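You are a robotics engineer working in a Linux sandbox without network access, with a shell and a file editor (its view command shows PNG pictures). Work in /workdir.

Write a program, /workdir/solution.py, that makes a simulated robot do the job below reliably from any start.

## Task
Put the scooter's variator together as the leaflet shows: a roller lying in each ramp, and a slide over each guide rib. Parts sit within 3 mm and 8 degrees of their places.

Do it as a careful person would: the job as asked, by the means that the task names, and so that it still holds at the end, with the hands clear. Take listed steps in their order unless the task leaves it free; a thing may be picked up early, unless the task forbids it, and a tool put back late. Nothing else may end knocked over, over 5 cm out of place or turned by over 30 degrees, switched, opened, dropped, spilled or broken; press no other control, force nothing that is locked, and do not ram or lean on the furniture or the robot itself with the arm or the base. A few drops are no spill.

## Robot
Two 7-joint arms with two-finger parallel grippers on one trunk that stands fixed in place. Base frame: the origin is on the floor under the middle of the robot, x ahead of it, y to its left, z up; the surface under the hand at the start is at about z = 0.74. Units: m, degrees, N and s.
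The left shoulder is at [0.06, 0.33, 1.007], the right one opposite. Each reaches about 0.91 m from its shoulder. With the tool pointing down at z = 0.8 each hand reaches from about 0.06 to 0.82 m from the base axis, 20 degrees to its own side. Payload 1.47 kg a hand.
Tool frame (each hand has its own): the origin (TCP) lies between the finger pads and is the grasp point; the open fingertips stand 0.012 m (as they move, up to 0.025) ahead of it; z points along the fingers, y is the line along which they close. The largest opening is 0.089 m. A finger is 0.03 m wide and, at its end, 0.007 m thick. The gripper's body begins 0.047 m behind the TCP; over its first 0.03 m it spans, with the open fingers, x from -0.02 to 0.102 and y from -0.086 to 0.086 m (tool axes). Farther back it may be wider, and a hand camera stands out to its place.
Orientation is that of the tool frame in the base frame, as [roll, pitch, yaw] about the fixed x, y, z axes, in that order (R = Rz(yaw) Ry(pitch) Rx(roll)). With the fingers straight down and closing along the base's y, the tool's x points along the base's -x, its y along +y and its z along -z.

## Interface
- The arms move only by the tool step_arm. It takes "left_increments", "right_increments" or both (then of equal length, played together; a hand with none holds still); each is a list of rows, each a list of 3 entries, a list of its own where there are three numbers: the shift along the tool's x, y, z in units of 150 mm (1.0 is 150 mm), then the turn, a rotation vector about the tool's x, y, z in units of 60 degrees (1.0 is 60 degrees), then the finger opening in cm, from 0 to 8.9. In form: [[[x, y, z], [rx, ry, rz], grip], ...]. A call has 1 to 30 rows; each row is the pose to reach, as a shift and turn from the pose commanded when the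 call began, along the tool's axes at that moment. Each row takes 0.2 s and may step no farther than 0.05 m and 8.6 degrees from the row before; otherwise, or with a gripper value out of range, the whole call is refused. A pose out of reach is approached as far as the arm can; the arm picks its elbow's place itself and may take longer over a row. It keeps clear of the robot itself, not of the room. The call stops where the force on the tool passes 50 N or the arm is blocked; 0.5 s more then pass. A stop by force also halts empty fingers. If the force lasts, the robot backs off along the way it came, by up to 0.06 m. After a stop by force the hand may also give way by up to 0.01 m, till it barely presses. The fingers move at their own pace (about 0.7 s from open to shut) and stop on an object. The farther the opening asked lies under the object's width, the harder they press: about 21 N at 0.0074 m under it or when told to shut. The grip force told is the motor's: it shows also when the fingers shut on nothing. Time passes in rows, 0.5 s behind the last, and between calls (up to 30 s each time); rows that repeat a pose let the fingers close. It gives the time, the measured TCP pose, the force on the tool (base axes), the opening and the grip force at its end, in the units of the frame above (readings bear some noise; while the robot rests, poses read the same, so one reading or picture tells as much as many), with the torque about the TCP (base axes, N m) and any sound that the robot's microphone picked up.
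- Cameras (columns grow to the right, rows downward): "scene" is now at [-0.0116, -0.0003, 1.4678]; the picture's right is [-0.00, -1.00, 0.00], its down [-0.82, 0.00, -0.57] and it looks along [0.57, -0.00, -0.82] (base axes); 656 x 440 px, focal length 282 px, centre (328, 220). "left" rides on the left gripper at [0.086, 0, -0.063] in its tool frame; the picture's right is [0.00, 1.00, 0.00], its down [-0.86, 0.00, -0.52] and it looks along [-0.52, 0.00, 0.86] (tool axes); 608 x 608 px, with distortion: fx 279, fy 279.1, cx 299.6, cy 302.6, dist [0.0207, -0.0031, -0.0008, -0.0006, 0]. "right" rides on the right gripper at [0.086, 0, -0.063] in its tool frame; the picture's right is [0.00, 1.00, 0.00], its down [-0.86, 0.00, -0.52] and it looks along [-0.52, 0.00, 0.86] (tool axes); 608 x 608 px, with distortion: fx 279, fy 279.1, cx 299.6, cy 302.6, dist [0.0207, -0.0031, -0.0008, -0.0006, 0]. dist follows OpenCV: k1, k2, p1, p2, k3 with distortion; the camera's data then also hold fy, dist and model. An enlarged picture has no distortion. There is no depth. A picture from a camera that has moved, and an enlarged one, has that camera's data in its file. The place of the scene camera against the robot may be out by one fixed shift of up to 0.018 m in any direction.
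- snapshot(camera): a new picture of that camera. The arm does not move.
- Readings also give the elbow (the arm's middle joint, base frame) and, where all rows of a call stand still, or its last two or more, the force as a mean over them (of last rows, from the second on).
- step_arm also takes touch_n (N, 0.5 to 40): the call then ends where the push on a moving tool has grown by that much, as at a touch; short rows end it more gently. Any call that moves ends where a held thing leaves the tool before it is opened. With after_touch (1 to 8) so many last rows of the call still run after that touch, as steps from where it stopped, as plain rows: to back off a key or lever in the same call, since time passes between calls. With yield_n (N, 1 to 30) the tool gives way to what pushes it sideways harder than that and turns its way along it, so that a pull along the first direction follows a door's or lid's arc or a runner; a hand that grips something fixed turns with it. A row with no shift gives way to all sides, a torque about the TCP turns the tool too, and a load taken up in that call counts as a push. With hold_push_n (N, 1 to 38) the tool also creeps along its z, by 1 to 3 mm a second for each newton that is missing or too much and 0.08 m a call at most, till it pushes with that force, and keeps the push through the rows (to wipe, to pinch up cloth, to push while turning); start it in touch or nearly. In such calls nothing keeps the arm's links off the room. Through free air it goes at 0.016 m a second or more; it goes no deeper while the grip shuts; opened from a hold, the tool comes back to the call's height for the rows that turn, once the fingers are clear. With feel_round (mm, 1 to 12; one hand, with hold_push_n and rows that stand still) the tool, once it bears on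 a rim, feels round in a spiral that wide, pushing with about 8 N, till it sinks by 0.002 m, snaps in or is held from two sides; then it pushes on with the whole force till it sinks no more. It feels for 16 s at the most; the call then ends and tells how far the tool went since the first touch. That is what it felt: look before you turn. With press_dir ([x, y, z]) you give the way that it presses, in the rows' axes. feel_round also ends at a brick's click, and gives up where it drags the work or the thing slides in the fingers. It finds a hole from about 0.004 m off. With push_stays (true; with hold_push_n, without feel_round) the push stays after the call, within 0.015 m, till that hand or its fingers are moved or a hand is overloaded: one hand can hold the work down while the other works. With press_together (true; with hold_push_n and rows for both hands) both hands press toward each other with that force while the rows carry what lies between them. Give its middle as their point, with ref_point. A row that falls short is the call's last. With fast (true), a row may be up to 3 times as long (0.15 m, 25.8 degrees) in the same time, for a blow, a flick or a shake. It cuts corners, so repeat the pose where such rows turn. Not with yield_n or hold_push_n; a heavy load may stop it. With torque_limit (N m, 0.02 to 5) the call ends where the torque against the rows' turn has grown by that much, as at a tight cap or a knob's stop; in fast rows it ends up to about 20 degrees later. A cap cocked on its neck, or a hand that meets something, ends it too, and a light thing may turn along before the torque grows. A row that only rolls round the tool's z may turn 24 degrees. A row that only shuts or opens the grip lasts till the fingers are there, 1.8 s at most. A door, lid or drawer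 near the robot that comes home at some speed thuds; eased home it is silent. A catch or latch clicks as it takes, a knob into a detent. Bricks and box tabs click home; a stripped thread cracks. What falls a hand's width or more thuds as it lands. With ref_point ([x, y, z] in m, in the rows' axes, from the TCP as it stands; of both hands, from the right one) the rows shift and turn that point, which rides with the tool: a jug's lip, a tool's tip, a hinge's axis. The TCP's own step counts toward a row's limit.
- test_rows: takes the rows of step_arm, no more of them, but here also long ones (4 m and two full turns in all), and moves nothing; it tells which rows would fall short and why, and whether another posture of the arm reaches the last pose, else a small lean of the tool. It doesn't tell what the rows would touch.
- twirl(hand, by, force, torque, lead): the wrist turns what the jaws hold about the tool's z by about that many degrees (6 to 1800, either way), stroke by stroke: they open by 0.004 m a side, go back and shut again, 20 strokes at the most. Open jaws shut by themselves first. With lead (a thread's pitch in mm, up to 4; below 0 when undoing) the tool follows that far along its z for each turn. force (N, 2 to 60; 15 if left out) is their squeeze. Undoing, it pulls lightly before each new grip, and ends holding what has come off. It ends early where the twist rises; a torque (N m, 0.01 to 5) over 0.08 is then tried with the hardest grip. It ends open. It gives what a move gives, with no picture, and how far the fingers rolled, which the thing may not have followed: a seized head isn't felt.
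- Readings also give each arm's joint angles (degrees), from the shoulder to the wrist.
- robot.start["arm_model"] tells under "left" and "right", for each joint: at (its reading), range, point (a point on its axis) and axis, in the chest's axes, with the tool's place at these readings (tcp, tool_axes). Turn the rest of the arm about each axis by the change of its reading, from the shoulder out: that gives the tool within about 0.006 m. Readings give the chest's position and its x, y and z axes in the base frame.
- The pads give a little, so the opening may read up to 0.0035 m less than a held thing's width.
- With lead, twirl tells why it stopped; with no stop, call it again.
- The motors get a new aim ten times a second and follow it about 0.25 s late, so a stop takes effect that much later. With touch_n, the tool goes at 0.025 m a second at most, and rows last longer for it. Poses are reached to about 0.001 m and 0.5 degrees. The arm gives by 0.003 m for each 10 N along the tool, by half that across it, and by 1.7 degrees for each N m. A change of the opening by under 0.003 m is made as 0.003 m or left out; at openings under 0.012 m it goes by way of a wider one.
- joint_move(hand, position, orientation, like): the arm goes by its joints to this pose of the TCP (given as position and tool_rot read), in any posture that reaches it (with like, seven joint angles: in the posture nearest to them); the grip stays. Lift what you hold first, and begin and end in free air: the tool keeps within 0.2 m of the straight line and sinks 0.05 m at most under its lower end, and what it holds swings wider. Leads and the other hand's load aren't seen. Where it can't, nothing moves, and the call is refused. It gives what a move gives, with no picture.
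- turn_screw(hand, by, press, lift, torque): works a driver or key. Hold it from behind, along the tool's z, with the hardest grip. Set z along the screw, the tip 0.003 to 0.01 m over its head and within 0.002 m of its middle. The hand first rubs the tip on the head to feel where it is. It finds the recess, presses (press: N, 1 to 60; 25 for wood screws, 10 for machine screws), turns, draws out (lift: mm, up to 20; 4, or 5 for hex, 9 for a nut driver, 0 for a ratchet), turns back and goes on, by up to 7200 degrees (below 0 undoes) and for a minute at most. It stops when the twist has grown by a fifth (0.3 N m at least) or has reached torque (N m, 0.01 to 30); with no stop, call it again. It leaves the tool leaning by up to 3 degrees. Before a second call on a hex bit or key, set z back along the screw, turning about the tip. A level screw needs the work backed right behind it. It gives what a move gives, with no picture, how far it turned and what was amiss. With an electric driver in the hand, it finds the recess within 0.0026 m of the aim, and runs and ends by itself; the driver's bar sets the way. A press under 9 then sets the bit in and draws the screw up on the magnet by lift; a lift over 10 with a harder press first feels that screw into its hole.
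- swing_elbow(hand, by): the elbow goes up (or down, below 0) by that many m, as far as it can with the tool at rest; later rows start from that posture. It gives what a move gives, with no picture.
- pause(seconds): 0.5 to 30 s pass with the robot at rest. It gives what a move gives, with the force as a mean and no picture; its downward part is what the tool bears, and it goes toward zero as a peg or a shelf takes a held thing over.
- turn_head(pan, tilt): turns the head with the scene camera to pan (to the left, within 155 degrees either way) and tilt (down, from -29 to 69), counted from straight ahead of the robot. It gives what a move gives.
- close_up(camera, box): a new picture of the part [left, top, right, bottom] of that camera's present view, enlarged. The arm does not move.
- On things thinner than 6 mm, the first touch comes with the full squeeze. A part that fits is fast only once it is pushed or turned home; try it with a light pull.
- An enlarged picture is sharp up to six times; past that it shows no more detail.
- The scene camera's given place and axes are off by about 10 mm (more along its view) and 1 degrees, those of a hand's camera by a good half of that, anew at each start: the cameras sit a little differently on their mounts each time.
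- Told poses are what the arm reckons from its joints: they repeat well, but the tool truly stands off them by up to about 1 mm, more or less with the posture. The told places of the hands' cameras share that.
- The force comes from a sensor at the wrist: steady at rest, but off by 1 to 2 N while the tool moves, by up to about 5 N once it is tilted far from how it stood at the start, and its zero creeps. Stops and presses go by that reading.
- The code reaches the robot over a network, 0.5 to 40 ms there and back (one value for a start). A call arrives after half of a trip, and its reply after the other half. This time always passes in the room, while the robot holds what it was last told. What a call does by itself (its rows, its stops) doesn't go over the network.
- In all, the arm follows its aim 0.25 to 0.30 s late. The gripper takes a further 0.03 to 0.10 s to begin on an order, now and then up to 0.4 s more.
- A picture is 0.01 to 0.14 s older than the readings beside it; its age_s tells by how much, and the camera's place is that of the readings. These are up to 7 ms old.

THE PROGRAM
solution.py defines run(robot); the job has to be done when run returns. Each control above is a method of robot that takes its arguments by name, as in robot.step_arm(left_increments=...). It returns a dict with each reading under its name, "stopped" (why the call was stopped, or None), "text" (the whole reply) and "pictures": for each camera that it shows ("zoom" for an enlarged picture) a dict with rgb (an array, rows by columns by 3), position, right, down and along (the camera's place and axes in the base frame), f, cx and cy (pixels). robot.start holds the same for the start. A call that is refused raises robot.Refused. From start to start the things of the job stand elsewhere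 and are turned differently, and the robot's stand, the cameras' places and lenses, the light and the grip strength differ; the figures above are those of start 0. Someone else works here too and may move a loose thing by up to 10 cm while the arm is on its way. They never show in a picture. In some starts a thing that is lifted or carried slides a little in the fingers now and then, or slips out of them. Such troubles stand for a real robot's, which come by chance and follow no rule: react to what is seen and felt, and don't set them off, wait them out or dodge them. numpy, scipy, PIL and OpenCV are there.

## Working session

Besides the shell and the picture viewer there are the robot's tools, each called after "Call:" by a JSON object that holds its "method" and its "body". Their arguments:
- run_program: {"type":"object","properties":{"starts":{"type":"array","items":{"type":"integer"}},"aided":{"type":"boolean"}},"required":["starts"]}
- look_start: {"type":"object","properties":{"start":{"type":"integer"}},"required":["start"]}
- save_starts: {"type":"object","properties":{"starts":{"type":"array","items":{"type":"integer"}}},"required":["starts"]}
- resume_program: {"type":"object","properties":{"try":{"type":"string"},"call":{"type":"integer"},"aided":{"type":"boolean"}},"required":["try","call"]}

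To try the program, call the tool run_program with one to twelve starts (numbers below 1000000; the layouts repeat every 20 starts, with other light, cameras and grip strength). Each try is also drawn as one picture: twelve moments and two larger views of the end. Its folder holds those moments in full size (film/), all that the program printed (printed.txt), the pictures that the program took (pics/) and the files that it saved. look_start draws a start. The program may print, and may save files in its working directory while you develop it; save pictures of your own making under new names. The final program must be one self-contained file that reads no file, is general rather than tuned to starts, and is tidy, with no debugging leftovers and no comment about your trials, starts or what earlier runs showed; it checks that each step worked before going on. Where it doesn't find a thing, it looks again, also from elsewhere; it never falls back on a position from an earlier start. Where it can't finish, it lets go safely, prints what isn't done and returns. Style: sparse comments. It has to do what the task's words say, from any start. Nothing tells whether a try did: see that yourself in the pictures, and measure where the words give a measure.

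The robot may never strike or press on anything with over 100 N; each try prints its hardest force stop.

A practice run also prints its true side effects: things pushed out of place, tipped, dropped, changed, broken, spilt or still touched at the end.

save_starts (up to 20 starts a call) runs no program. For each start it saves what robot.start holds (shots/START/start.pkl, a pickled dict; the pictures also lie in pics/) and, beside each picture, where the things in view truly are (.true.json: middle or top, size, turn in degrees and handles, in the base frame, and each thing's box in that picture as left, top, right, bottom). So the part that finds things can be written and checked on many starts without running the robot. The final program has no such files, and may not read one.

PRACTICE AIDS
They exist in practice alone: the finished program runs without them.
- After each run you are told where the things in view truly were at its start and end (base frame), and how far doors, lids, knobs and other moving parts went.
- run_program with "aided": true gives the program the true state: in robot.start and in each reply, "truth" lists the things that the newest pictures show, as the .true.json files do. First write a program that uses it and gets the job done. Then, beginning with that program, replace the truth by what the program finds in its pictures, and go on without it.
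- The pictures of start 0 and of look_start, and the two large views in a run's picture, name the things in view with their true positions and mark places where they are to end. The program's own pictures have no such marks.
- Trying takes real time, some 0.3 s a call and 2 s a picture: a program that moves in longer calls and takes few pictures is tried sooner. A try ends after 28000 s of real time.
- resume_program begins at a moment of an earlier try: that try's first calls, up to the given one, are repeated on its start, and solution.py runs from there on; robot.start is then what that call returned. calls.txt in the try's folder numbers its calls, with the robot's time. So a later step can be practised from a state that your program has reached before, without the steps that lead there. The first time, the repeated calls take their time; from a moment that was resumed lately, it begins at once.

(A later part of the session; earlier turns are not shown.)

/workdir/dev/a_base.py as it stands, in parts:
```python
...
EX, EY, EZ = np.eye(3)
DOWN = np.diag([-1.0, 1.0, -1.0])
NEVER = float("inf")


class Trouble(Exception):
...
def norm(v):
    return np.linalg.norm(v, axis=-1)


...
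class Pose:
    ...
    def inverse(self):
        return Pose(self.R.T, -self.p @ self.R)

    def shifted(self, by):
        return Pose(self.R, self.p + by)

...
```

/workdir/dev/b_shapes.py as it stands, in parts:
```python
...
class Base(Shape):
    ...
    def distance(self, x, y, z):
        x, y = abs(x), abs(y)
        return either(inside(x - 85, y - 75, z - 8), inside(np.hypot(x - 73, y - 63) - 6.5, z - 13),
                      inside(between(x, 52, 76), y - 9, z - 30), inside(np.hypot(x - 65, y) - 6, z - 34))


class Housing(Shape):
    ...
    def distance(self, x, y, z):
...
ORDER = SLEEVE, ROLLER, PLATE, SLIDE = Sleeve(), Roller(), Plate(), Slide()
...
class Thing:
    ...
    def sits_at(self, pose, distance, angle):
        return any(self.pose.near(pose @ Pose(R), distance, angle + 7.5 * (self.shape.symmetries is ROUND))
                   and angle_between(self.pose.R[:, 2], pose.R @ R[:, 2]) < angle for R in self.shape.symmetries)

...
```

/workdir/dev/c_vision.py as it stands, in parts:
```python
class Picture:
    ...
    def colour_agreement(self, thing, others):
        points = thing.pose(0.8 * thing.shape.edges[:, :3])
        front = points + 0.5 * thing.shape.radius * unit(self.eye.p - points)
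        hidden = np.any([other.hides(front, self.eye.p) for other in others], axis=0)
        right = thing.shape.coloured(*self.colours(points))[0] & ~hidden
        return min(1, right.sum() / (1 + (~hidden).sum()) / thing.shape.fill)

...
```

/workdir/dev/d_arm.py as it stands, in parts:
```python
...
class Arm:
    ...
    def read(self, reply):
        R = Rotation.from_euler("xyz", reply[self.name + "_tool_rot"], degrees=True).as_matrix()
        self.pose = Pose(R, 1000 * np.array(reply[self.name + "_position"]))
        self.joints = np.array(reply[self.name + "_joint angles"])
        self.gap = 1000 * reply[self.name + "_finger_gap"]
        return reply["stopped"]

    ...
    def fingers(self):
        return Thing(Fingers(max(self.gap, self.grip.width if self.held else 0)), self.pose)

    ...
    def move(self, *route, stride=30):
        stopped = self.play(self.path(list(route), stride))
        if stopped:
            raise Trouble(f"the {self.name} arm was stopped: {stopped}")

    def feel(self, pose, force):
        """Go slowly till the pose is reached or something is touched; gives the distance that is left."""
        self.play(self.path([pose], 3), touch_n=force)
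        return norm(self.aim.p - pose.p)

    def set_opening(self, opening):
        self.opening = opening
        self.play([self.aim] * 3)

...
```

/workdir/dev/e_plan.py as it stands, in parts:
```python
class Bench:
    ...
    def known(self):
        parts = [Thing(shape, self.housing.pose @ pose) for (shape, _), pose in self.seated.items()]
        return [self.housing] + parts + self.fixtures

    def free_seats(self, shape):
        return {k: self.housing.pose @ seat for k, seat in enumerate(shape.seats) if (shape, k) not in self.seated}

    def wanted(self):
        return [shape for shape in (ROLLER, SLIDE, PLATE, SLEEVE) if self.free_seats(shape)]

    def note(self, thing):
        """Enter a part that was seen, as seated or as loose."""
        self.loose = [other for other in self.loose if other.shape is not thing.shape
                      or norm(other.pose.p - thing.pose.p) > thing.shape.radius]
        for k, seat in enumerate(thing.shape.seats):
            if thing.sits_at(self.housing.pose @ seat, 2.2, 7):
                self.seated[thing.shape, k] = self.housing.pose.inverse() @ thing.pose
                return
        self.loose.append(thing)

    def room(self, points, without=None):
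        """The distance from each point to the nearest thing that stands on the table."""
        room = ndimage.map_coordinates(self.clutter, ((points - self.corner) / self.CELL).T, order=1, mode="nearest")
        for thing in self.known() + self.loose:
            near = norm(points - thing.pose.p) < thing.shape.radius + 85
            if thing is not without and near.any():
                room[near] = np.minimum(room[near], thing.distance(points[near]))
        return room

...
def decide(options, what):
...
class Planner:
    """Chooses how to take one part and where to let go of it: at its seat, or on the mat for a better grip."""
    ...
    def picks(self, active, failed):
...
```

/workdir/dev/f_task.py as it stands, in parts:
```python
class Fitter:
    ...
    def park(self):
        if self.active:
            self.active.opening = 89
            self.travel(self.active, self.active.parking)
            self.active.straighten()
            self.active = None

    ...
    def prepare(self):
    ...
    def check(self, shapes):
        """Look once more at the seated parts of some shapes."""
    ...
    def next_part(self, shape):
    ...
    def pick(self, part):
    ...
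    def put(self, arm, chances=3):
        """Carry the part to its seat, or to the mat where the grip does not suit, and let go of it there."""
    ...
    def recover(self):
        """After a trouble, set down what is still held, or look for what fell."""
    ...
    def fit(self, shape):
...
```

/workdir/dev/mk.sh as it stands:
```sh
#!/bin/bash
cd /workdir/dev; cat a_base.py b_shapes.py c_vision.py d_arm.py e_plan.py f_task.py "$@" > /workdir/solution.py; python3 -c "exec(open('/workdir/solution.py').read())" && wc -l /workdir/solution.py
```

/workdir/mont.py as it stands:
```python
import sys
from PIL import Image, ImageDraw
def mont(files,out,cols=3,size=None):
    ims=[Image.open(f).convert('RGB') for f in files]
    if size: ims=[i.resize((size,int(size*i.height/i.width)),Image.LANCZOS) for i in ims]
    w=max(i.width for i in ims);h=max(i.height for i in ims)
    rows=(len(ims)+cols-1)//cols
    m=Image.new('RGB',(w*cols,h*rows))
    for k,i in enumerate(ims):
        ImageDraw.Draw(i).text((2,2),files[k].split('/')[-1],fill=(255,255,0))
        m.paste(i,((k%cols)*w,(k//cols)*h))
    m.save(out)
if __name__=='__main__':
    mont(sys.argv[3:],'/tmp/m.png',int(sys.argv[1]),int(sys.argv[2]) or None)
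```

```bash
cd /workdir/dev; cat f_task.py; cat x_debug.py
```

```text
class Fitter:
    def __init__(self, robot):
        self.robot = robot
        self.arms = [Arm(robot, "left", 1), Arm(robot, "right", -1)]
        self.scene = Camera(robot, "scene")
        self.active = self.bench = None
        self.failed = []

    # Moving

    def travel(self, arm, goal):
        """Go up, across and down to a pose, as low as clears everything; the other arm makes room first."""
        if self.active is not arm:
            self.park()
        self.active = arm
        bench, balls = self.bench, hand_balls(round(max(arm.opening, arm.gap)))
        if arm.held:
            points = arm.held.pose(arm.held.shape.edges[::3, :3])
            balls = np.r_[balls, np.c_[points, np.zeros(len(points))]]

        def raised(pose, height):
            lowest = (pose(balls[:, :3])[:, 2] - balls[:, 3]).min()
            return pose.shifted(EZ * max(0, bench.table + height - lowest))

        def option(height, way):
            yield height / 60 + way
            start, end = raised(arm.aim, height), raised(goal, height)
            hub = vec(400, 60 * arm.side, max(start.p[2], end.p[2]))
            between_ends = ([], [Pose(end.R, start.p)], [Pose(start.R, end.p)], [Pose(start.R, hub), Pose(end.R, hub)],
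                            [Pose(turn(swing(pose.R[:, 2], -EZ)) @ pose.R, hub) for pose in (start, end)])[way]
            route = [start] + [raised(pose, height) for pose in between_ends] + [end]
            poses = [pose for a, b in zip(route, route[1:]) for pose in arm.line(a, b, 8)]
            yield 3 * tightness(min(bench.clearance(balls, pose) for pose in poses), 2.5)
            postures = [arm.chain.posture(pose) for pose in poses[::3]]
            yield 3 * sum(q is None for q in postures)
            yield 20 * any(q is not None and bench.clearance(arm.chain.balls(q)) < 0 for q in postures)
            return route

        route = []
        if not Pose(goal.R, (*goal.p[:2], arm.aim.p[2])).near(arm.aim, 4, 5):
            route = decide((option(height, way) for height in (40, 62, 85, 130, 200) for way in range(5)), "get there")
        arm.move(*route, goal)

    def park(self):
        if self.active:
            self.active.opening = 89
            self.travel(self.active, self.active.parking)
            self.active.straighten()
            self.active = None

    def go_look(self, point, arms=None, seen_from=()):
        options = [option for arm in arms or self.arms
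                   for option in viewpoints(self.bench, arm, point, norm(point - arm.chain.shoulder) / 100
                                            + (arm is not self.active), seen_from)]
        arm, tool = decide(options, "look there")
        arm.opening = 89
        self.travel(arm, tool)
        return arm

    # Finding

    def find_housing(self):
        """The housing as the scene camera sees it, found by its red base."""
        grid = np.mgrid[150:1000:3, -700:700:3, 748:749].T[0]
        for pan, tilt in ((0, 54), (25, 50), (-25, 50)):
            self.robot.turn_head(pan=pan, tilt=tilt)
            wide = self.scene.snapshot()
            red = ndimage.binary_opening(wide.marks(is_red(*wide.colours()), grid), np.ones((3, 3)))
            labels, count = ndimage.label(ndimage.binary_closing(red, np.ones((19, 19))))
            areas = [grid[labels == label + 1] for label in range(count)]
            middles = [(area.min(0) + area.max(0)) / 2 for area in areas if len(area) > 500]
            for middle in sorted(middles, key=lambda point: abs(point[1])):
                picture = self.scene.look(middle + 20 * EZ, 105)
                housing = max((locate(picture, HOUSING, middle + dz * EZ, HOUSING.turns, 70, (30, 30, 30, 5, 5, 5), tries=4)
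                               for dz in (-25, -5, 15, 35)), key=lambda thing: thing.score)
                if housing.score > 0.55:
                    return wide, housing.pose
        raise Trouble("the housing is not to be seen")

    def set_bench(self, wide, seen, point, yaw):
        """Stand the housing level at a point, and correct the scene camera to agree with that."""
        self.bench = Bench(Pose(turn(EZ * yaw), point))
        self.scene.correction = wide.told.inverse() @ self.bench.centre @ seen.inverse() @ wide.told
        wide.eye = wide.told @ self.scene.correction
        self.bench.find_fixtures(wide)
        self.bench.map_clutter(wide)
        self.scene.white = wide.white

    def measure_housing(self, arm):
        """The housing as a hand sees it. As it stands level and is grey, it also trues that camera's lean and colours."""
        centre, eyes = self.bench.centre, []
        for _ in range(3):
            self.go_look(centre(40 * EZ), [arm], eyes)
            picture = arm.look(centre(40 * EZ), 100)
            housing = max((locate(picture, HOUSING, centre(dz * EZ), HOUSING.turns, 50, (20, 20, 20, 5, 5, 5), tries=4)
                           for dz in (-12, 0, 12)), key=lambda thing: thing.score)
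            lean = swing(housing.pose.R[:, 2], EZ)
            if housing.score > 0.65 and norm(lean) < 2:
                pivot = arm.pose(15 * EZ)
                fix = Pose(turn(lean), pivot) @ Pose(None, -pivot)
                arm.set_mount(arm.pose.inverse() @ fix @ picture.eye)
                grey = np.median(picture.sample(picture.project(housing.pose(circle(49, 46, 2)[:, :3]))[None])[0], axis=0)
                arm.camera.white = grey * 170 / grey[1]
                return fix @ housing.pose
            eyes.append(picture.eye.p)
        raise Trouble(f"the {arm.name} hand's camera does not find the housing")

    def prepare(self):
        for arm in self.arms:
            arm.move(arm.parking)
            arm.straighten()
        wide, seen = self.find_housing()
        yaw = heading(seen.R[:, 0])
        self.set_bench(wide, seen, wide.at_height(wide.project(seen.p), 740), yaw)
        poses = []
        for arm in self.arms:
            for y in (170, 300, 60):
                self.travel(arm, Pose(hand_axes(30 * arm.side), (380, y * arm.side, self.bench.table + 190)))
                if arm.calibrate():
                    break
            else:
                raise Trouble(f"the {arm.name} hand's camera does not find its fingers")
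            poses.append(self.measure_housing(arm))
        yaw += np.mean([wrap(heading(pose.R[:, 0]) - yaw, 120) for pose in poses])
        self.set_bench(wide, seen, np.mean([pose.p for pose in poses], axis=0), yaw)

    def survey(self):
        """Look over the whole bench with the scene camera."""
        bench = self.bench
        self.park()
        wide = self.scene.snapshot()
        bench.find_fixtures(wide)
        sharp = self.scene.mosaic(bench.centre.p + [(x, y, 0) for x in (-270, 340) for y in (-480, 480)])
        bench.loose = []
        for thing in detect(sharp, bench.wanted(), bench.table, bench.known()):
            alike = sum(other.shape is thing.shape for other in bench.loose)
            if norm(thing.pose.p - bench.centre.p) < 560 and alike < len(bench.free_seats(thing.shape)) + 1:
                bench.loose.append(thing)
        bench.map_clutter(wide)

    def scan(self, arm, point, radius):
        """Enter the parts that a hand's camera shows round a point."""
        bench = self.bench
        picture = arm.look(point, radius)
        for thing in detect(picture, bench.wanted(), bench.table, bench.known() + [arm.fingers()]):
            if thing.score > 0.65:
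                bench.note(thing)

    def refit_housing(self, arm, others=()):
        """Measure the housing anew from where the hand is now, as the arm's own error differs from place to place."""
        bench = self.bench
        picture = arm.look(bench.centre(45 * EZ), 62)
        housing = locate(picture, HOUSING, bench.centre.p, [turn(EZ * a) @ bench.centre.R for a in (0, -1, 1)], 5,
                         (3, 3, 3, 0.1, 0.1, 0.5), bench.known()[1:] + [arm.fingers(), *others])
        if housing.score < 0.5 or not housing.pose.near(bench.centre, 5, 2):
            return None
        bench.housing = housing
        return picture

    def confirm(self, arm, picture, shape, k):
        """Whether a picture shows a part home in its seat; the bench is told."""
        bench = self.bench
        bench.seated.pop((shape, k), None)
        seat, others = bench.housing.pose @ shape.seats[k], bench.known() + [arm.fingers()]
        fits = [refine([(picture, shape)], Pose(turn(EZ * a) @ seat.R, seat.p), 1.2, (0.15, 0.15, 0.15, 1, 1, 3), others)
                for a in (0, -3, 3)]
        thing = Thing(shape, *max(fits, key=lambda fit: fit[1]))
        if thing.score * picture.colour_agreement(thing, others) > 0.62 and thing.sits_at(seat, 1.4, 6.5):
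            bench.note(thing)
        return (shape, k) in bench.seated

    def examine(self, shape, point, reach):
        """Measure a part near a point with a hand's camera, from a second side if need be; gives it if it is loose."""
        bench, eyes = self.bench, []
        for _ in range(2):
            arm = self.go_look(point, seen_from=eyes)
            if norm((point - bench.centre.p)[:2]) < 95:
                self.refit_housing(arm)
            picture = arm.look(point, shape.radius + reach + 8)
            for k, seat in bench.free_seats(shape).items():
                if norm(seat.p - point) < 12 and self.confirm(arm, picture, shape, k):
                    return None
            others = bench.known() + [thing for thing in bench.loose if norm(thing.pose.p - point) > 10]
            thing = locate(picture, shape, point, shape.turns, reach, (10, 10, 10, 15, 15, 15), others).levelled()
            if thing.score * picture.colour_agreement(thing, others) > 0.62:
                bench.note(thing)
                return thing if thing in bench.loose else None
            eyes.append(picture.eye.p)
            self.scan(arm, point, 150)
            if sum(other.shape is shape for other in bench.loose) >= len(bench.free_seats(shape)):
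                break
        return None

    def check(self, shapes):
        """Look once more at the seated parts of some shapes."""
        bench = self.bench
        arm = self.go_look(bench.centre(45 * EZ))
        picture = self.refit_housing(arm)
        for shape, k in list(bench.seated):
            if shape in shapes and not (picture and self.confirm(arm, picture, shape, k)):
                bench.seated.pop((shape, k), None)
                self.examine(shape, bench.housing.pose(shape.seats[k].p), 8)

    def search(self, shape):
        """Look for a missing part: from the head, then round the housing and over the bench with the hands."""
        bench = self.bench
        self.survey()
        for x, y in ((70, 0), (0, 90), (0, -90), (-150, 0), (90, 230), (90, -230), (-120, 260), (-120, -260), (220, 300)):
            if any(thing.shape is shape for thing in bench.loose):
                return
            point = bench.centre.p + (x, y, 10)
            self.scan(self.go_look(point), point, 150)

    def next_part(self, shape):
        bench = self.bench
        if not any(thing.shape is shape for thing in bench.loose):
            self.search(shape)
        hand = (self.active or self.arms[0]).chain.shoulder

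        def doubt(thing):
            troubles = sum(norm(tool.p - thing.pose.p) < 40 for tool in self.failed)
            return 2 * troubles + 20 * max(0, 0.72 - thing.score) + norm(thing.pose.p - hand) / 400

        guess = min((thing for thing in bench.loose if thing.shape is shape), key=doubt, default=None)
        if guess is None:
            raise Trouble(f"a {shape.name} is not to be found")
        bench.loose.remove(guess)
        return self.examine(shape, guess.pose.p, 0.6 * shape.radius)

    # Handling

    def pick(self, part):
        bench, shape = self.bench, part.shape
        arm, tool, opening, grip = decide(Planner(bench, self.arms, shape, part).picks(self.active, self.failed),
                                          f"take a {shape.name}")
        self.failed.append(tool)
        held = tool.inverse() @ part.pose
        arm.opening = opening
        self.travel(arm, tool.shifted(35 * approach(tool)))
        picture = arm.look(part.pose.p, shape.radius + 10)
        others = [thing for thing in bench.known() + bench.loose if thing is not part] + [arm.fingers()]
        again = locate(picture, shape, part.pose.p, [part.pose.R], 4, (0.5, 0.5, 0.3, 0.1, 0.1, 2), others)
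        if again.score < 0.5 or not again.pose.near(part.pose, 4.5, 8):
            raise Trouble(f"a {shape.name} is no longer where it was")
        tool = again.pose @ held.inverse()
        arm.move(tool.shifted(22 * approach(tool)))
        if arm.feel(tool, 5) > 1.5:
            arm.move(tool.shifted(35 * approach(tool)), stride=10)
            raise Trouble(f"the fingers met something beside a {shape.name}")
        arm.set_opening(grip.width - 8)
        if not -4 < arm.gap - grip.width < 1.5:
            arm.set_opening(opening)
            arm.move(tool.shifted(35 * approach(tool)), stride=10)
            raise Trouble(f"the fingers missed a {shape.name}")
        self.failed.pop()
        bench.loose.remove(part)
        arm.held, arm.grip = Thing(shape, held), grip
        body = again.pose(shape.edges[:, :3])
        shifts = [0 * EZ] + [size * way for size in (4, 9, 15) for way in AROUND[::2]]
        shift = max(shifts, key=lambda by: min(2, *(bench.room(body + by + z * EZ).min() for z in (8, 16))))
        arm.move(tool.shifted(shift + 3 * EZ), tool.shifted(shift + 25 * EZ), stride=6)

    def inspect(self, arm):
        """Measure how the part lies in the fingers; gives it, unless it is not seen well."""
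        shape = arm.held.shape
        if not arm.holds():
            raise Trouble(f"a {shape.name} slipped out of the fingers")
        picture = arm.look(arm.pose(arm.held.pose.p), shape.radius + 10)
        guess, axes, others = arm.pose @ arm.held.pose, arm.pose.R, [arm.fingers()]
        stiff = 5 if shape is PLATE else 0.1
        spread = (2, 1, 2, stiff, 15, stiff)
        thing = Thing(shape, *refine([(picture, shape)], guess, 2, spread, others, axes))
        if thing.score < 0.72:
            angles = (0,) if shape is ROLLER and arm.grip.seats else (0, -10, 10, -20, 20, -35, 35)
            slipped = locate(picture, shape, guess.p, [turn(axes[:, 1] * a) @ guess.R for a in angles], 8, spread, others,
                             axes=axes)
            thing = max(thing, slipped, key=lambda fit: fit.score)
        if thing.score < 0.5:
            return None
        arm.held = Thing(shape, arm.pose.inverse() @ thing.pose)
        return thing

    def put(self, arm, chances=3):
        """Carry the part to its seat, or to the mat where the grip does not suit, and let go of it there."""
        shape = arm.held.shape
        sure = self.inspect(arm)
        for _ in range(14):
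            planner = Planner(self.bench, self.arms, shape)
            ways = [way for way in planner.ways_down(arm.held.pose.R, arm.grip) if chances > 0 or not way.seat]
            plan = decide(planner.puts(arm, arm.grip, arm.held.pose, ways, arm.aim.p, arm.joints), f"put a {shape.name} down")
            if not plan.hover.near(arm.aim, 3, 3):
                self.travel(arm, plan.hover)
            elif plan.seat and not sure:
                chances -= 1
            else:
                arm.move(plan.hover)
                if arm.feel(plan.tool, 8 if plan.seat else 4) < (2 if plan.seat else 4):
                    return self.release(arm, plan)
                chances -= 1
                arm.move(plan.hover, stride=6)
                if not plan.seat:
                    self.bench.spots = self.bench.spots[norm((self.bench.spots - plan.tool(arm.held.pose.p))[:, :2]) > 40]
            sure = self.inspect(arm)
            if plan.seat and sure:
                sure = self.refit_housing(arm, [sure])
        raise Trouble(f"a {shape.name} does not go down")

    def release(self, arm, plan):
        shape, point = arm.held.shape, plan.seat.p if plan.seat else arm.aim(arm.held.pose.p)
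        arm.set_opening(arm.grip.width + 4)
        arm.held = None
        arm.move(arm.aim.shifted(16 * EZ), stride=5)
        arm.move(arm.aim.shifted(24 * EZ))
        for k, seat in self.bench.free_seats(shape).items():
            if norm(seat.p - point) < 1 and self.confirm(arm, arm.look(point, shape.radius + 10), shape, k):
                return
        self.examine(shape, point, 8)

    def recover(self):
        """After a trouble, set down what is still held, or look for what fell."""
        arm = self.active
        if arm and arm.held:
            arm.set_opening(arm.opening)
            if arm.holds():
                return self.put(arm, chances=0)
            point = vec(*arm.pose(arm.held.pose.p)[:2], self.bench.table + 10)
            arm.held = None
            self.scan(self.go_look(point), point, 150)

    def fit(self, shape):
        for _ in range(10 + 4 * len(shape.seats)):
            try:
                self.recover()
                if not self.bench.free_seats(shape):
                    if len(shape.seats) > 1:
                        self.check(ORDER[ORDER.index(shape) - 1:])
                    if not self.bench.free_seats(shape):
                        return
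                if part := self.next_part(shape):
                    self.pick(part)
                    self.put(self.active)
            except Trouble as trouble:
                print(f"Trying again, as {trouble}.")
        raise Trouble(f"a {shape.name} could not be put in")

    def assemble(self):
        self.prepare()
        for shape in ORDER:
            self.fit(shape)


def run(robot):
    fitter = Fitter(robot)
    try:
        fitter.assemble()
        fitter.park()
    except Trouble as trouble:
        print(f"Not done: {trouble}.")


# ---- development hooks ----
import pickle, time, traceback, os
np.set_printoptions(suppress=True, precision=1, linewidth=200)
_T0 = time.process_time(); _F = None; _N = [0, 0]; _LOG = None
def log(*a):
    global _LOG
    _LOG = _LOG or open('log.txt', 'w', buffering=1)
    print(f'[{_N[0]} c{time.process_time()-_T0:.0f}]', *a, file=_LOG)
def ps(P):
    u = P.R[2]; return f'{P.p} yaw{heading(P.R[:,1])-90:.0f} tilt{np.degrees(np.arctan2(u[0],-u[2])):.0f} roll{np.degrees(np.arcsin(u[1])):.0f}'
def nm(s): return type(s).__name__
def ts(t): return 'None' if t is None else f'{nm(t.shape)} {t.pose.p} up{t.pose.R[2].round(2).tolist()} yaw{heading(t.pose.R[:,0]):.0f} s{t.score:.2f}'
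class _Spy:
    def __init__(s, r): s.r = r; s.start = r.start; s.Refused = r.Refused
    def __getattr__(s, k):
        def f(**a):
            _N[0] += 1; o = getattr(s.r, k)(**a); s.last = o
            if o.get('stopped'): log('  STOP', o['stopped'][:150])
            for key in o:
                if 'sound' in key or 'heard' in key: log('  SOUND', o[key])
            return o
        return f
_locate, _refine = locate, refine
def _show(who, picture, t, others, point, R):
    im = np.clip(picture.rgb[..., ::-1], 0, 255).astype('u1').copy()
    for u, v in np.clip(picture.project(t.edges_from(picture.eye.p, others)[:, :3]), -99, 999): cv2.circle(im, (int(u*16), int(v*16)), 22, (255, 0, 255), -1, cv2.LINE_AA, 4)
    cv2.imwrite(f'f{_N[0]:03d}_{who[:4]}.jpg', im)
    col = f'c{picture.colour_agreement(t, others):.1f}' if t.shape in ORDER else ''
    log('   ', who[:7], ts(t) if who == 'examine' else f's{t.score:.2f}', col, 'd', t.pose.p - point, turn_of(t.pose.R @ R.T) if who != 'examine' else '')
def locate(picture, shape, point, turns, reach, spread, others=(), tries=12, axes=np.eye(3)):
    t = _locate(picture, shape, point, turns, reach, spread, others, tries, axes)
    who = traceback.extract_stack()[-2].name
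    if who in ('refit_housing', 'examine', 'pick', 'inspect'): _show(who, picture, t, others, point, turns[0])
    return t
def refine(views, pose, reach, spread, others=(), axes=np.eye(3)):
    o = _refine(views, pose, reach, spread, others, axes)
    st = [f.name for f in traceback.extract_stack()[-3:-1] if f.name[0] != '<']
    if st[-1] == 'inspect' or st[-1] == 'confirm' and abs(wrap(heading(pose.R[:, 0]) - heading(_F.bench.housing.pose.R[:, 0]), 30)) < 1:
        _show(st[-1], views[0][0], Thing(views[0][1], *o), others, pose.p, pose.R)
    return o
def _wrap(cls, name, fmt):
    g = getattr(cls, name)
    def f(s, *a, **k):
        o = g(s, *a, **k); m = fmt(s, o, *a)
        if m: log(name, m)
        return o
    setattr(cls, name, f)
_decide = decide
def decide(options, what):
    t = time.process_time(); search = best_of(options); c = 0
    try:
        while c < NEVER: c += next(search)
    except StopIteration as end:
        o = end.value
        d = (f'{o.arm.name} {ps(o.tool)} w{o.grip.width} open{o.opening} clr{_F.bench.clearance(hand_balls(o.opening), o.tool):.1f}' if isinstance(o, Pick) else
             f'{ps(o.tool)} seat{o.seat is not None} clr{_F.bench.clearance(hand_balls(_F.active.grip.width+4), o.tool):.1f}' if isinstance(o, Put) else
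             f'{o[0].name} {ps(o[1])}' if what == 'look there' else f'{len(o)} z{o[0].p[2]:.0f}')
        if what != 'get there' or c > 3: log('  plan', what, f'cost{c:.1f} {time.process_time()-t:.1f}s', d)
        return o
    log('  NO PLAN', what, f'{time.process_time()-t:.1f}s')
    raise Trouble(f"found no way to {what}")
def _rel(s, o, t):
    P = s.housing.pose.inverse() @ t.pose
    if norm(P.p[:2]) < 60: return f'{nm(t.shape)} r{norm(P.p[:2]):.2f} a{heading(P.p):.1f} z{P.p[2]:.2f} zaxis{heading(P.R[:,2]):.1f}/{angle_between(P.R[:,2],EZ):.1f} yaw{heading(P.R[:,0]):.1f} ' + ('LOOSE' if t in s.loose else 'SEATED')
_wrap(Bench, 'note', _rel)
_wrap(Arm, 'feel', lambda s, o, P, f: f'left{o:.1f} err{s.pose.p-P.p} F{s.robot.last[s.name+"_wrist_force"]} q{s.joints.round()}')
_wrap(Arm, 'set_opening', lambda s, o, a: f'{a} gap{s.gap:.1f} F{s.robot.last[s.name+"_wrist_force"]} sq{s.robot.last[s.name+"_finger_force"]}')
_wrap(Arm, 'calibrate', lambda s, o: f'{o} {s.camera.correction.p} {turn_of(s.camera.correction.R)}')
_wrap(Fitter, 'measure_housing', lambda s, o, a: f'{o.p} {heading(o.R[:,0]):.1f} white{a.camera.white} {s.scene.white}')
_wrap(Fitter, 'survey', lambda s, o: '\n   '.join([''] + [ts(t) for t in s.bench.fixtures + s.bench.loose]))
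_wrap(Fitter, 'scan', lambda s, o, *a: '; '.join(f'{nm(t.shape)} {t.pose.p.round()} {t.score:.2f}' for t in s.bench.loose))
_wrap(Fitter, 'inspect', lambda s, o, a: f'held {a.held.pose.p}')
_init = Fitter.__init__
def _init2(s, r):
    global _F
    _F = s; _init(s, r)
Fitter.__init__ = _init2
_tinit = Trouble.__init__
Trouble.__init__ = lambda s, m: (_tinit(s, m), log('TROUBLE', m))[0]
_run = run
def run(robot):
    try: _run(_Spy(robot))
    except Exception: log(traceback.format_exc()); print(traceback.format_exc()[-600:])
    print('calls', _N[0], 'cpu', round(time.process_time()-_T0), 'seated', _F.bench and len(_F.bench.seated))
```

```bash
cd /workdir/runs/009_start1; ls | head -80 | tr '\n' ' '; ls pics | sed -n 1,30p | tr '\n' ' '; python3 ../../mont.py 3 500 f210_exam.jpg f216_exam.jpg pics/03[5-8]*.png
```

```text
calls.txt f044_exam.jpg f046_pick.jpg f051_insp.jpg f053_insp.jpg f054_refi.jpg f060_conf.jpg f062_exam.jpg f064_pick.jpg f069_insp.jpg f071_insp.jpg f072_refi.jpg f078_conf.jpg f080_exam.jpg f082_pick.jpg f087_insp.jpg f089_insp.jpg f090_refi.jpg f096_conf.jpg f098_exam.jpg f100_pick.jpg f105_insp.jpg f107_insp.jpg f108_refi.jpg f114_conf.jpg f116_exam.jpg f118_pick.jpg f123_insp.jpg f125_insp.jpg f126_refi.jpg f132_conf.jpg f134_exam.jpg f136_pick.jpg f141_insp.jpg f143_insp.jpg f144_refi.jpg f150_conf.jpg f152_exam.jpg f154_pick.jpg f159_insp.jpg f161_insp.jpg f162_refi.jpg f168_conf.jpg f170_conf.jpg f170_refi.jpg f174_exam.jpg f176_pick.jpg f181_insp.jpg f183_insp.jpg f184_refi.jpg f190_conf.jpg f192_exam.jpg f194_pick.jpg f199_insp.jpg f201_insp.jpg f202_refi.jpg f208_conf.jpg f210_exam.jpg f212_exam.jpg f214_exam.jpg f216_exam.jpg f218_exam.jpg f220_exam.jpg f222_exam.jpg f224_exam.jpg f226_exam.jpg f228_exam.jpg f230_exam.jpg f232_exam.jpg f234_exam.jpg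 f236_exam.jpg f238_exam.jpg f240_exam.jpg f242_exam.jpg f244_exam.jpg f246_exam.jpg f248_exam.jpg f250_exam.jpg film film.png 000_left.json 000_left.png 000_right.json 000_right.png 000_scene.json 000_scene.png 005_scene.json 005_scene.png 006_zoom.json 006_zoom.png 016_zoom.json 016_zoom.png 020_zoom.json 020_zoom.png 022_zoom.json 022_zoom.png 034_zoom.json 034_zoom.png 038_zoom.json 038_zoom.png 040_zoom.json 040_zoom.png 044_scene.json 044_scene.png 045_zoom.json 045_zoom.png 046_zoom.json 046_zoom.png 047_zoom.json 047_zoom.png 
```

View /tmp/m.png

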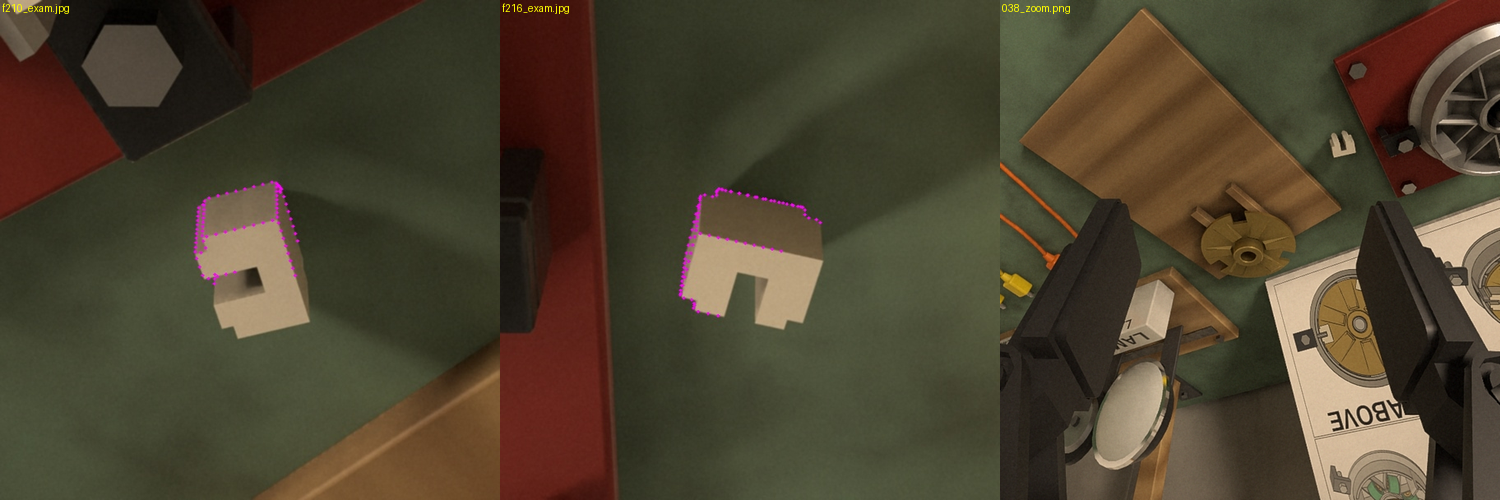

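```bash
cd /workdir/dev; python3 - <<'E'
import re
def sub(fn, a, b):
    s=open(fn).read(); assert s.count(a)==1,(fn,a,s.count(a)); open(fn,'w').write(s.replace(a,b))
sub('e_plan.py','''    def free_seats(self, shape):''','''    def obstacles(self, without=None):
        return self.known() + [thing for thing in self.loose if thing.score > SURE and thing is not without]

    def free_seats(self, shape):''')
sub('e_plan.py','''        self.loose = [other for other in self.loose if other.shape is not thing.shape
                      or norm(other.pose.p - thing.pose.p) > thing.shape.radius]
        for k, seat in enumerate(thing.shape.seats):
            if thing.sits_at(self.housing.pose @ seat, 2.2, 7):
                self.seated[thing.shape, k] = self.housing.pose.inverse() @ thing.pose
                return
        self.loose.append(thing)
''','''        shape, body = thing.shape, thing.pose(thing.shape.edges[:, :3])
        self.loose = [other for other in self.loose if other.distance(body).min() > -3.5
                      and (other.shape is not shape or norm(other.pose.p - thing.pose.p) > shape.radius)]
        seats = [k for k, seat in enumerate(shape.seats) if thing.sits_at(self.housing.pose @ seat, 2.2, 7)]
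        if seats:
            self.seated[shape, seats[0]] = self.housing.pose.inverse() @ thing.pose
        else:
            self.loose.append(thing)
        self.loose = [other for other in self.loose if other.shape in self.wanted()]
''')
sub('e_plan.py','''        for thing in self.known() + self.loose:
            near = norm(points - thing.pose.p) < thing.shape.radius + 85
            if thing is not without and near.any():''','''        for thing in self.obstacles(without):
            near = norm(points - thing.pose.p) < thing.shape.radius + 85
            if near.any():''')
sub('a_base.py','NEVER = float("inf")\n','NEVER = float("inf")\nSURE = 0.62\n')
sub('f_task.py','picture.colour_agreement(thing, others) > 0.62 and','picture.colour_agreement(thing, others) > SURE and')
sub('f_task.py','picture.colour_agreement(thing, others) > 0.62:','picture.colour_agreement(thing, others) > SURE:')
sub('f_task.py','''            others = bench.known() + [thing for thing in bench.loose if norm(thing.pose.p - point) > 10]''','''            others = [thing for thing in bench.obstacles() if thing not in bench.loose or norm(thing.pose.p - point) > 10]''')
sub('f_task.py','''        others = [thing for thing in bench.known() + bench.loose if thing is not part] + [arm.fingers()]''','''        others = bench.obstacles(part) + [arm.fingers()]''')
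sub('f_task.py','''        arm, tool, opening, grip = decide(Planner(bench, self.arms, shape, part).picks(self.active, self.failed),
                                          f"take a {shape.name}")
        self.failed.append(tool)
''','''        self.failed.append(part.pose)
        arm, tool, opening, grip = decide(Planner(bench, self.arms, shape, part).picks(self.active, self.failed),
                                          f"take a {shape.name}")
        self.failed[-1] = tool
''')
s=open('f_task.py').read()
i=s.index('    def fit(self, shape):')
s=s[:i]+'''    def fit(self, *shapes):
        """Put in all parts of some shapes, in their order, and look them over at the end."""
        free_seats = self.bench.free_seats
        for _ in range(36):
            try:
                self.recover()
                if not any(map(free_seats, shapes)):
                    self.check(shapes)
                if not any(map(free_seats, shapes)):
                    return
                if part := self.next_part(next(filter(free_seats, shapes))):
                    self.pick(part)
                    self.put(self.active)
            except Trouble as trouble:
                print(f"Trying again, as {trouble}.")
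        raise Trouble("too many attempts have failed")

    def assemble(self):
        self.prepare()
        self.fit(SLEEVE, ROLLER)
        self.fit(PLATE, SLIDE)

    def withdraw(self):
        """Lower what is still held till it touches, let go, and take the hand away."""
        arm = self.active
        if arm and arm.held:
            arm.feel(Pose(arm.aim.R, (*arm.aim.p[:2], self.bench.table + 20)), 4)
            arm.set_opening(arm.grip.width + 6)
            arm.held = None
            arm.move(arm.aim.shifted(60 * EZ), stride=10)
        self.park()

    def missing(self):
        return ", ".join(f"{len(self.bench.free_seats(shape) if self.bench else shape.seats)} x {shape.name}"
                         for shape in ORDER if not self.bench or self.bench.free_seats(shape))


def run(robot):
    fitter = Fitter(robot)
    try:
        fitter.assemble()
    except (Trouble, robot.Refused) as trouble:
        print(f"Not done, as {trouble}. Not in place: {fitter.missing()}.")
    try:
        fitter.withdraw()
    except (Trouble, robot.Refused) as trouble:
        print(f"The hand is not clear, as {trouble}.")
'''
open('f_task.py','w').write(s)
s=open('x_debug.py').read()
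s=s.replace('''_run = run
def run(robot):''','''_run = run
_print = print
_TR = []
def print(*a, **k):
    if a and str(a[0]).startswith('Trying again'): _TR.append(a[0][17:60])
    else: _print(*a, **k)
def run(robot):''').replace("len(_F.bench.seated))","len(_F.bench.seated), {t: _TR.count(t) for t in _TR})")
open('x_debug.py','w').write(s)
E
cat > sub.py <<'E'
def sub(fn, a, b):
    fn='/workdir/dev/'+fn
    s=open(fn).read(); assert s.count(a)==1,(fn,a,s.count(a)); open(fn,'w').write(s.replace(a,b))
E
./mk.sh x_debug.py
```

```text
1577 /workdir/solution.py
```

Call:
{"method": "run_program", "body": {"starts": [0,2,3,4,6,9]}}

```text
start 0: the program ran to its end; ended at 710 s after 346 calls; force stops 0; side effects: none; picture: runs/010_start0/film.png
truly, at the start (base frame, m): green roller middle [0.532, 0.06, 0.749], turned -6.0 degrees; green roller middle [0.669, 0.274, 0.749], turned -115.0 degrees; green roller middle [0.585, 0.173, 0.758], turned 47.0 degrees; green roller middle [0.619, 0.124, 0.758], turned 41.0 degrees; green roller middle [0.581, 0.018, 0.757], turned -161.0 degrees; green roller middle [0.351, 0.247, 0.749], turned 28.0 degrees; steel sleeve middle [0.336, -0.249, 0.759], turned 44.0 degrees; ramp plate middle [0.613, -0.153, 0.757], turned 24.0 degrees; white slide middle [0.42, -0.067, 0.748], turned 49.0 degrees; white slide middle [0.431, 0.034, 0.748], turned -103.0 degrees; white slide middle [0.504, -0.203, 0.757], turned -155.0 degrees; roller board middle [0.52, 0.168, 0.746], turned -89.0 degrees; slide board middle [0.498, -0.236, 0.748], turned -84.0 degrees; orange plug middle [0.529, -0.418, 0.746], turned -90.0 degrees; orange lead middle [0.419, -0.442, 0.742]; orange plug middle [0.529, -0.466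, 0.746], turned -90.0 degrees
truly, at the end (base frame, m): green roller middle [0.525, -0.057, 0.779], turned -121.0 degrees; green roller middle [0.55, -0.057, 0.779], turned -60.0 degrees; green roller middle [0.55, -0.012, 0.779], turned 60.0 degrees; green roller middle [0.562, -0.035, 0.779], turned 0.0 degrees; green roller middle [0.512, -0.035, 0.779], turned -180.0 degrees; green roller middle [0.524, -0.012, 0.779], turned 119.0 degrees; ramp plate middle [0.537, -0.035, 0.795], turned 30.0 degrees; white slide middle [0.502, -0.015, 0.794], turned 150.0 degrees; white slide middle [0.572, -0.015, 0.794], turned 30.0 degrees; white slide middle [0.537, -0.075, 0.794], turned -90.0 degrees; perished brown damper middle [0.417, 0.505, 0.753], turned -20.0 degrees; yellow lead middle [0.419, -0.558, 0.742]; dust cover middle [0.537, 0.705, 0.867], turned -90.0 degrees; sprocket carrier middle [0.537, 0.705, 0.836], turned -90.0 degrees; orange lead middle [0.419, -0.442, 0.742]; yellow plug middle [0.529, -0.582, 0.746], turned -90.0 degrees
calls 346 cpu 144 seated 11 {'the right arm was stopped: the hand fell sh': 2, 'the fingers met something beside a roller.': 2, 'the fingers met something beside a slide.': 2}

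start 2: the program ran to its end; ended at 809 s after 350 calls; force stops 0; side effects: none; picture: runs/010_start2/film.png
truly, at the start (base frame, m): green roller middle [0.584, 0.294, 0.758], turned -60.0 degrees; green roller middle [0.602, 0.31, 0.759], turned -153.0 degrees; green roller middle [0.637, 0.398, 0.749], turned 173.0 degrees; green roller middle [0.475, 0.103, 0.749], turned 66.0 degrees; green roller middle [0.483, 0.398, 0.749], turned 60.0 degrees; green roller middle [0.628, 0.216, 0.758], turned -59.0 degrees; steel sleeve middle [0.386, -0.089, 0.759], turned -9.0 degrees; ramp plate middle [0.641, -0.023, 0.757], turned -153.0 degrees; white slide middle [0.467, 0.158, 0.748], turned 165.0 degrees; white slide middle [0.516, -0.175, 0.757], turned 130.0 degrees; white slide middle [0.713, -0.175, 0.748], turned -113.0 degrees; roller board middle [0.537, 0.278, 0.746], turned -93.0 degrees; slide board middle [0.559, -0.171, 0.748], turned -80.0 degrees
truly, at the end (base frame, m): green roller middle [0.575, 0.088, 0.779], turned -60.0 degrees; green roller middle [0.6, 0.088, 0.779], turned -121.0 degrees; green roller middle [0.6, 0.043, 0.779], turned 120.0 degrees; green roller middle [0.562, 0.065, 0.779], turned 1.0 degrees; green roller middle [0.574, 0.043, 0.779], turned -122.0 degrees; green roller middle [0.612, 0.065, 0.779], turned 0.0 degrees; steel sleeve middle [0.587, 0.065, 0.769], turned -9.0 degrees; ramp plate middle [0.587, 0.065, 0.795], turned -90.0 degrees; white slide middle [0.553, 0.085, 0.794], turned 150.0 degrees; white slide middle [0.587, 0.026, 0.794], turned -90.0 degrees; white slide middle [0.713, -0.175, 0.748], turned -113.0 degrees; perished brown damper middle [0.467, 0.605,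 0.753], turned -20.0 degrees; yellow lead middle [0.469, -0.458, 0.742]; orange lead middle [0.469, -0.342, 0.742]; white plug middle [0.579, -0.55, 0.746], turned -90.0 degrees; dust cover middle [0.587, 0.805, 0.867], turned -90.0 degrees
Not done, as too many attempts have failed. Not in place: 1 x slide.
calls 350 cpu 252 seated 10 {'the fingers missed a roller.': 1, 'found no way to take a slide.': 29}

start 3: the program ran to its end; ended at 515 s after 259 calls; force stops 0; side effects: none; picture: runs/010_start3/film.png
truly, at the start (base frame, m): green roller middle [0.343, 0.005, 0.749], turned 124.0 degrees; green roller middle [0.5, -0.015, 0.757], turned 131.0 degrees; green roller middle [0.414, -0.011, 0.749], turned -158.0 degrees; green roller middle [0.326, 0.15, 0.749], turned -155.0 degrees; green roller middle [0.604, 0.136, 0.747], turned -69.0 degrees; green roller middle [0.654, -0.283, 0.749], turned -123.0 degrees; steel sleeve middle [0.564, 0.012, 0.759], turned -57.0 degrees; ramp plate middle [0.465, -0.408, 0.752], turned 34.0 degrees; white slide middle [0.339, -0.067, 0.748], turned -6.0 degrees; white slide middle [0.331, -0.106, 0.748], turned 44.0 degrees; white slide middle [0.433, -0.063, 0.748], turned 157.0 degrees; roller board middle [0.492, 0.141, 0.746], turned -90.0 degrees; leaflet middle [0.745, 0.003, 0.873], turned -91.0 degrees; slide board middle [0.487, -0.285, 0.748], turned -90.0 degrees; yellow scrap tray middle [0.577, 0.405, 0.757], turned -90.0 degrees; perished brown damper middle [0.417, 0.455, 0.753], turned -20.0 degrees
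truly, at the end (base frame, m): green roller middle [0.511, -0.084, 0.779], turned -180.0 degrees; green roller middle [0.524, -0.063, 0.779], turned 120.0 degrees; green roller middle [0.334, 0.036, 0.749], turned 41.0 degrees; green roller middle [0.55, -0.063, 0.779], turned -121.0 degrees; green roller middle [0.352, 0.063, 0.749], turned 42.0 degrees; green roller middle [0.654, -0.283, 0.749], turned -123.0 degrees; steel sleeve middle [0.537, -0.085, 0.769], turned -49.0 degrees; ramp plate middle [0.465, -0.408, 0.752], turned 34.0 degrees; white slide middle [0.339, -0.067, 0.748], turned -6.0 degrees; white slide middle [0.331, -0.106, 0.748], turned 44.0 degrees; white slide middle [0.433, -0.063, 0.748], turned 157.0 degrees; roller board middle [0.492, 0.141, 0.746], turned -90.0 degrees; dust cover middle [0.537, 0.655, 0.867], turned -90.0 degrees; sprocket carrier middle [0.537, 0.655, 0.836], turned -90.0 degrees; perished brown damper middle [0.417, 0.455, 0.753], turned -20.0 degrees; slide board middle [0.487, -0.285, 0.748], turned -90.0 degrees
Not done, as too many attempts have failed. Not in place: 3 x roller, 1 x ramp plate, 3 x slide.
The hand is not clear, as the right arm was stopped: the hand fell short.
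calls 259 cpu 120 seated 4 {'a roller is no longer where it was.': 1, 'the right arm was stopped: the hand fell sh': 30}

start 4: the program ran to its end; ended at 870 s after 311 calls; force stops 0; side effects: none; picture: runs/010_start4/film.png
truly, at the start (base frame, m): green roller middle [0.73, 0.162, 0.749], turned -38.0 degrees; green roller middle [0.512, -0.008, 0.749], turned -177.0 degrees; green roller middle [0.75, 0.272, 0.749], turned 45.0 degrees; green roller middle [0.524, 0.108, 0.749], turned -119.0 degrees; green roller middle [0.674, 0.009, 0.757], turned 64.0 degrees; green roller middle [0.756, 0.345, 0.749], turned 7.0 degrees; steel sleeve middle [0.545, -0.272, 0.759], turned 83.0 degrees; ramp plate middle [0.724, -0.153, 0.756], turned -179.0 degrees; white slide middle [0.672, 0.119, 0.756], turned 40.0 degrees; white slide middle [0.42, -0.164, 0.748], turned -108.0 degrees; white slide middle [0.617, -0.248, 0.748], turned 141.0 degrees; roller board middle [0.587, 0.265, 0.746], turned -90.0 degrees; slide board middle [0.587, -0.135, 0.748], turned -90.0 degrees; orange lead middle [0.519, -0.342, 0.742]
truly, at the end (base frame, m): green roller middle [0.663, 0.065, 0.779], turned 179.0 degrees; green roller middle [0.65, 0.087, 0.779], turned 60.0 degrees; green roller middle [0.611, 0.065, 0.779], turned 0.0 degrees; green roller middle [0.624, 0.088, 0.779], turned -61.0 degrees; green roller middle [0.623, 0.043, 0.781], turned 62.0 degrees; green roller middle [0.652, 0.043, 0.783], turned 55.0 degrees; steel sleeve middle [0.637, 0.066, 0.769], turned 115.0 degrees; ramp plate middle [0.724, -0.153, 0.756], turned -179.0 degrees; white slide middle [0.672, 0.119, 0.756], turned 40.0 degrees; white slide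 middle [0.42, -0.164, 0.748], turned -108.0 degrees; white slide middle [0.617, -0.248, 0.748], turned 141.0 degrees; perished brown damper middle [0.517, 0.605, 0.753], turned -20.0 degrees; yellow lead middle [0.519, -0.458, 0.742]; orange lead middle [0.519, -0.342, 0.742]
Not done, as too many attempts have failed. Not in place: 2 x roller, 1 x ramp plate, 3 x slide.
calls 311 cpu 419 seated 5 {'the fingers missed a roller.': 1, 'the left arm was stopped: stopped in row 11': 1, 'found no way to take a roller.': 26}

start 6: the program ran to its end; ended at 546 s after 210 calls; force stops 0; side effects: none; picture: runs/010_start6/film.png
truly, at the start (base frame, m): green roller middle [0.762, 0.294, 0.749], turned 74.0 degrees; green roller middle [0.498, 0.254, 0.758], turned 100.0 degrees; green roller middle [0.487, 0.036, 0.749], turned 11.0 degrees; green roller middle [0.506, -0.025, 0.749], turned -102.0 degrees; green roller middle [0.698, 0.303, 0.749], turned 139.0 degrees; green roller middle [0.604, 0.007, 0.757], turned -76.0 degrees; steel sleeve middle [0.459, -0.19, 0.752], turned -87.0 degrees; ramp plate middle [0.694, -0.013, 0.759], turned -17.0 degrees; white slide middle [0.56, -0.3, 0.748], turned -95.0 degrees; white slide middle [0.57, 0.059, 0.756], turned 120.0 degrees; white slide middle [0.529, 0.02, 0.748], turned -145.0 degrees; roller board middle [0.554, 0.279, 0.746], turned -78.0 degrees; orange lead middle [0.519, -0.342, 0.742]; slide board middle [0.607, -0.147, 0.748], turned -86.0 degrees; orange plug middle [0.629, -0.318, 0.746], turned -90.0 degrees; orange plug middle [0.629, -0.366, 0.746], turned -90.0 degrees
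truly, at the end (base frame, m): green roller middle [0.762, 0.294, 0.749], turned 74.0 degrees; green roller middle [0.498, 0.254, 0.758], turned 100.0 degrees; green roller middle [0.624, 0.087, 0.779], turned 120.0 degrees; green roller middle [0.611, 0.065, 0.779], turned 179.0 degrees; green roller middle [0.698, 0.303, 0.749], turned 139.0 degrees; green roller middle [0.604, 0.007, 0.757], turned -76.0 degrees; steel sleeve middle [0.637, 0.065, 0.769], turned -63.0 degrees; ramp plate middle [0.694, -0.013, 0.759], turned -17.0 degrees; white slide middle [0.56, -0.3, 0.748], turned -95.0 degrees; white slide middle [0.57, 0.059, 0.756], turned 120.0 degrees; white slide middle [0.529, 0.02, 0.748], turned -145.0 degrees; perished brown damper middle [0.517, 0.605, 0.753], turned -20.0 degrees; yellow lead middle [0.519, -0.458, 0.742]
Not done, as too many attempts have failed. Not in place: 4 x roller, 1 x ramp plate, 3 x slide.
calls 210 cpu 232 seated 3 {'the left arm was stopped: the hand fell sho': 6, 'found no way to take a roller.': 1, 'found no way to get there.': 25}

start 9: the program ran to its end; ended at 1031 s after 270 calls; force stops 0; side effects: none; picture: runs/010_start9/film.png
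truly, at the start (base frame, m): green roller middle [0.496, 0.272, 0.758], turned 61.0 degrees; green roller middle [0.656, 0.316, 0.749], turned -113.0 degrees; green roller middle [0.438, 0.407, 0.758], turned 142.0 degrees; green roller middle [0.722, 0.424, 0.749], turned -164.0 degrees; green roller middle [0.484, 0.309, 0.758], turned -132.0 degrees; green roller middle [0.532, 0.231, 0.749], turned 152.0 degrees; steel sleeve middle [0.347, 0.108, 0.759], turned 144.0 degrees; ramp plate middle [0.59, -0.049, 0.76], turned 170.0 degrees; white slide middle [0.317, 0.159, 0.748], turned -158.0 degrees; white slide middle [0.435, 0.178, 0.748], turned 22.0 degrees; white slide middle [0.633, 0.151, 0.746], turned 0.0 degrees; perished brown damper middle [0.417, 0.655, 0.753], turned -20.0 degrees; slide board middle [0.529, -0.127, 0.748], turned -71.0 degrees; roller board middle [0.465, 0.339, 0.746], turned -87.0 degrees; yellow scrap tray middle [0.577, 0.605, 0.757], turned -90.0 degrees; dust cover middle [0.537, 0.855, 0.867], turned -90.0 degrees
truly, at the end (base frame, m): green roller middle [0.512, 0.115, 0.779], turned 0.0 degrees; green roller middle [0.524, 0.093, 0.779], turned -120.0 degrees; green roller middle [0.524, 0.138, 0.779], turned 120.0 degrees; green roller middle [0.563, 0.115, 0.779], turned -180.0 degrees; green roller middle [0.551, 0.137, 0.782], turned -120.0 degrees; green roller middle [0.55, 0.093, 0.779], turned 118.0 degrees; steel sleeve middle [0.537, 0.115, 0.769], turned 131.0 degrees; ramp plate middle [0.59, -0.049, 0.76], turned 170.0 degrees; white slide middle [0.317, 0.159, 0.748], turned -158.0 degrees; white slide middle [0.435, 0.178, 0.748], turned 22.0 degrees; white slide middle [0.633, 0.151, 0.746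], turned 0.0 degrees; perished brown damper middle [0.417, 0.655, 0.753], turned -20.0 degrees; yellow lead middle [0.419, -0.408, 0.742]; white plug middle [0.529, -0.5, 0.746], turned -90.0 degrees; yellow plug middle [0.529, -0.432, 0.746], turned -90.0 degrees; roller board middle [0.465, 0.339, 0.746], turned -87.0 degrees
Not done, as too many attempts have failed. Not in place: 1 x roller, 1 x ramp plate, 3 x slide.
calls 270 cpu 663 seated 6 {'found no way to take a roller.': 28, 'a roller is no longer where it was.': 1}
```

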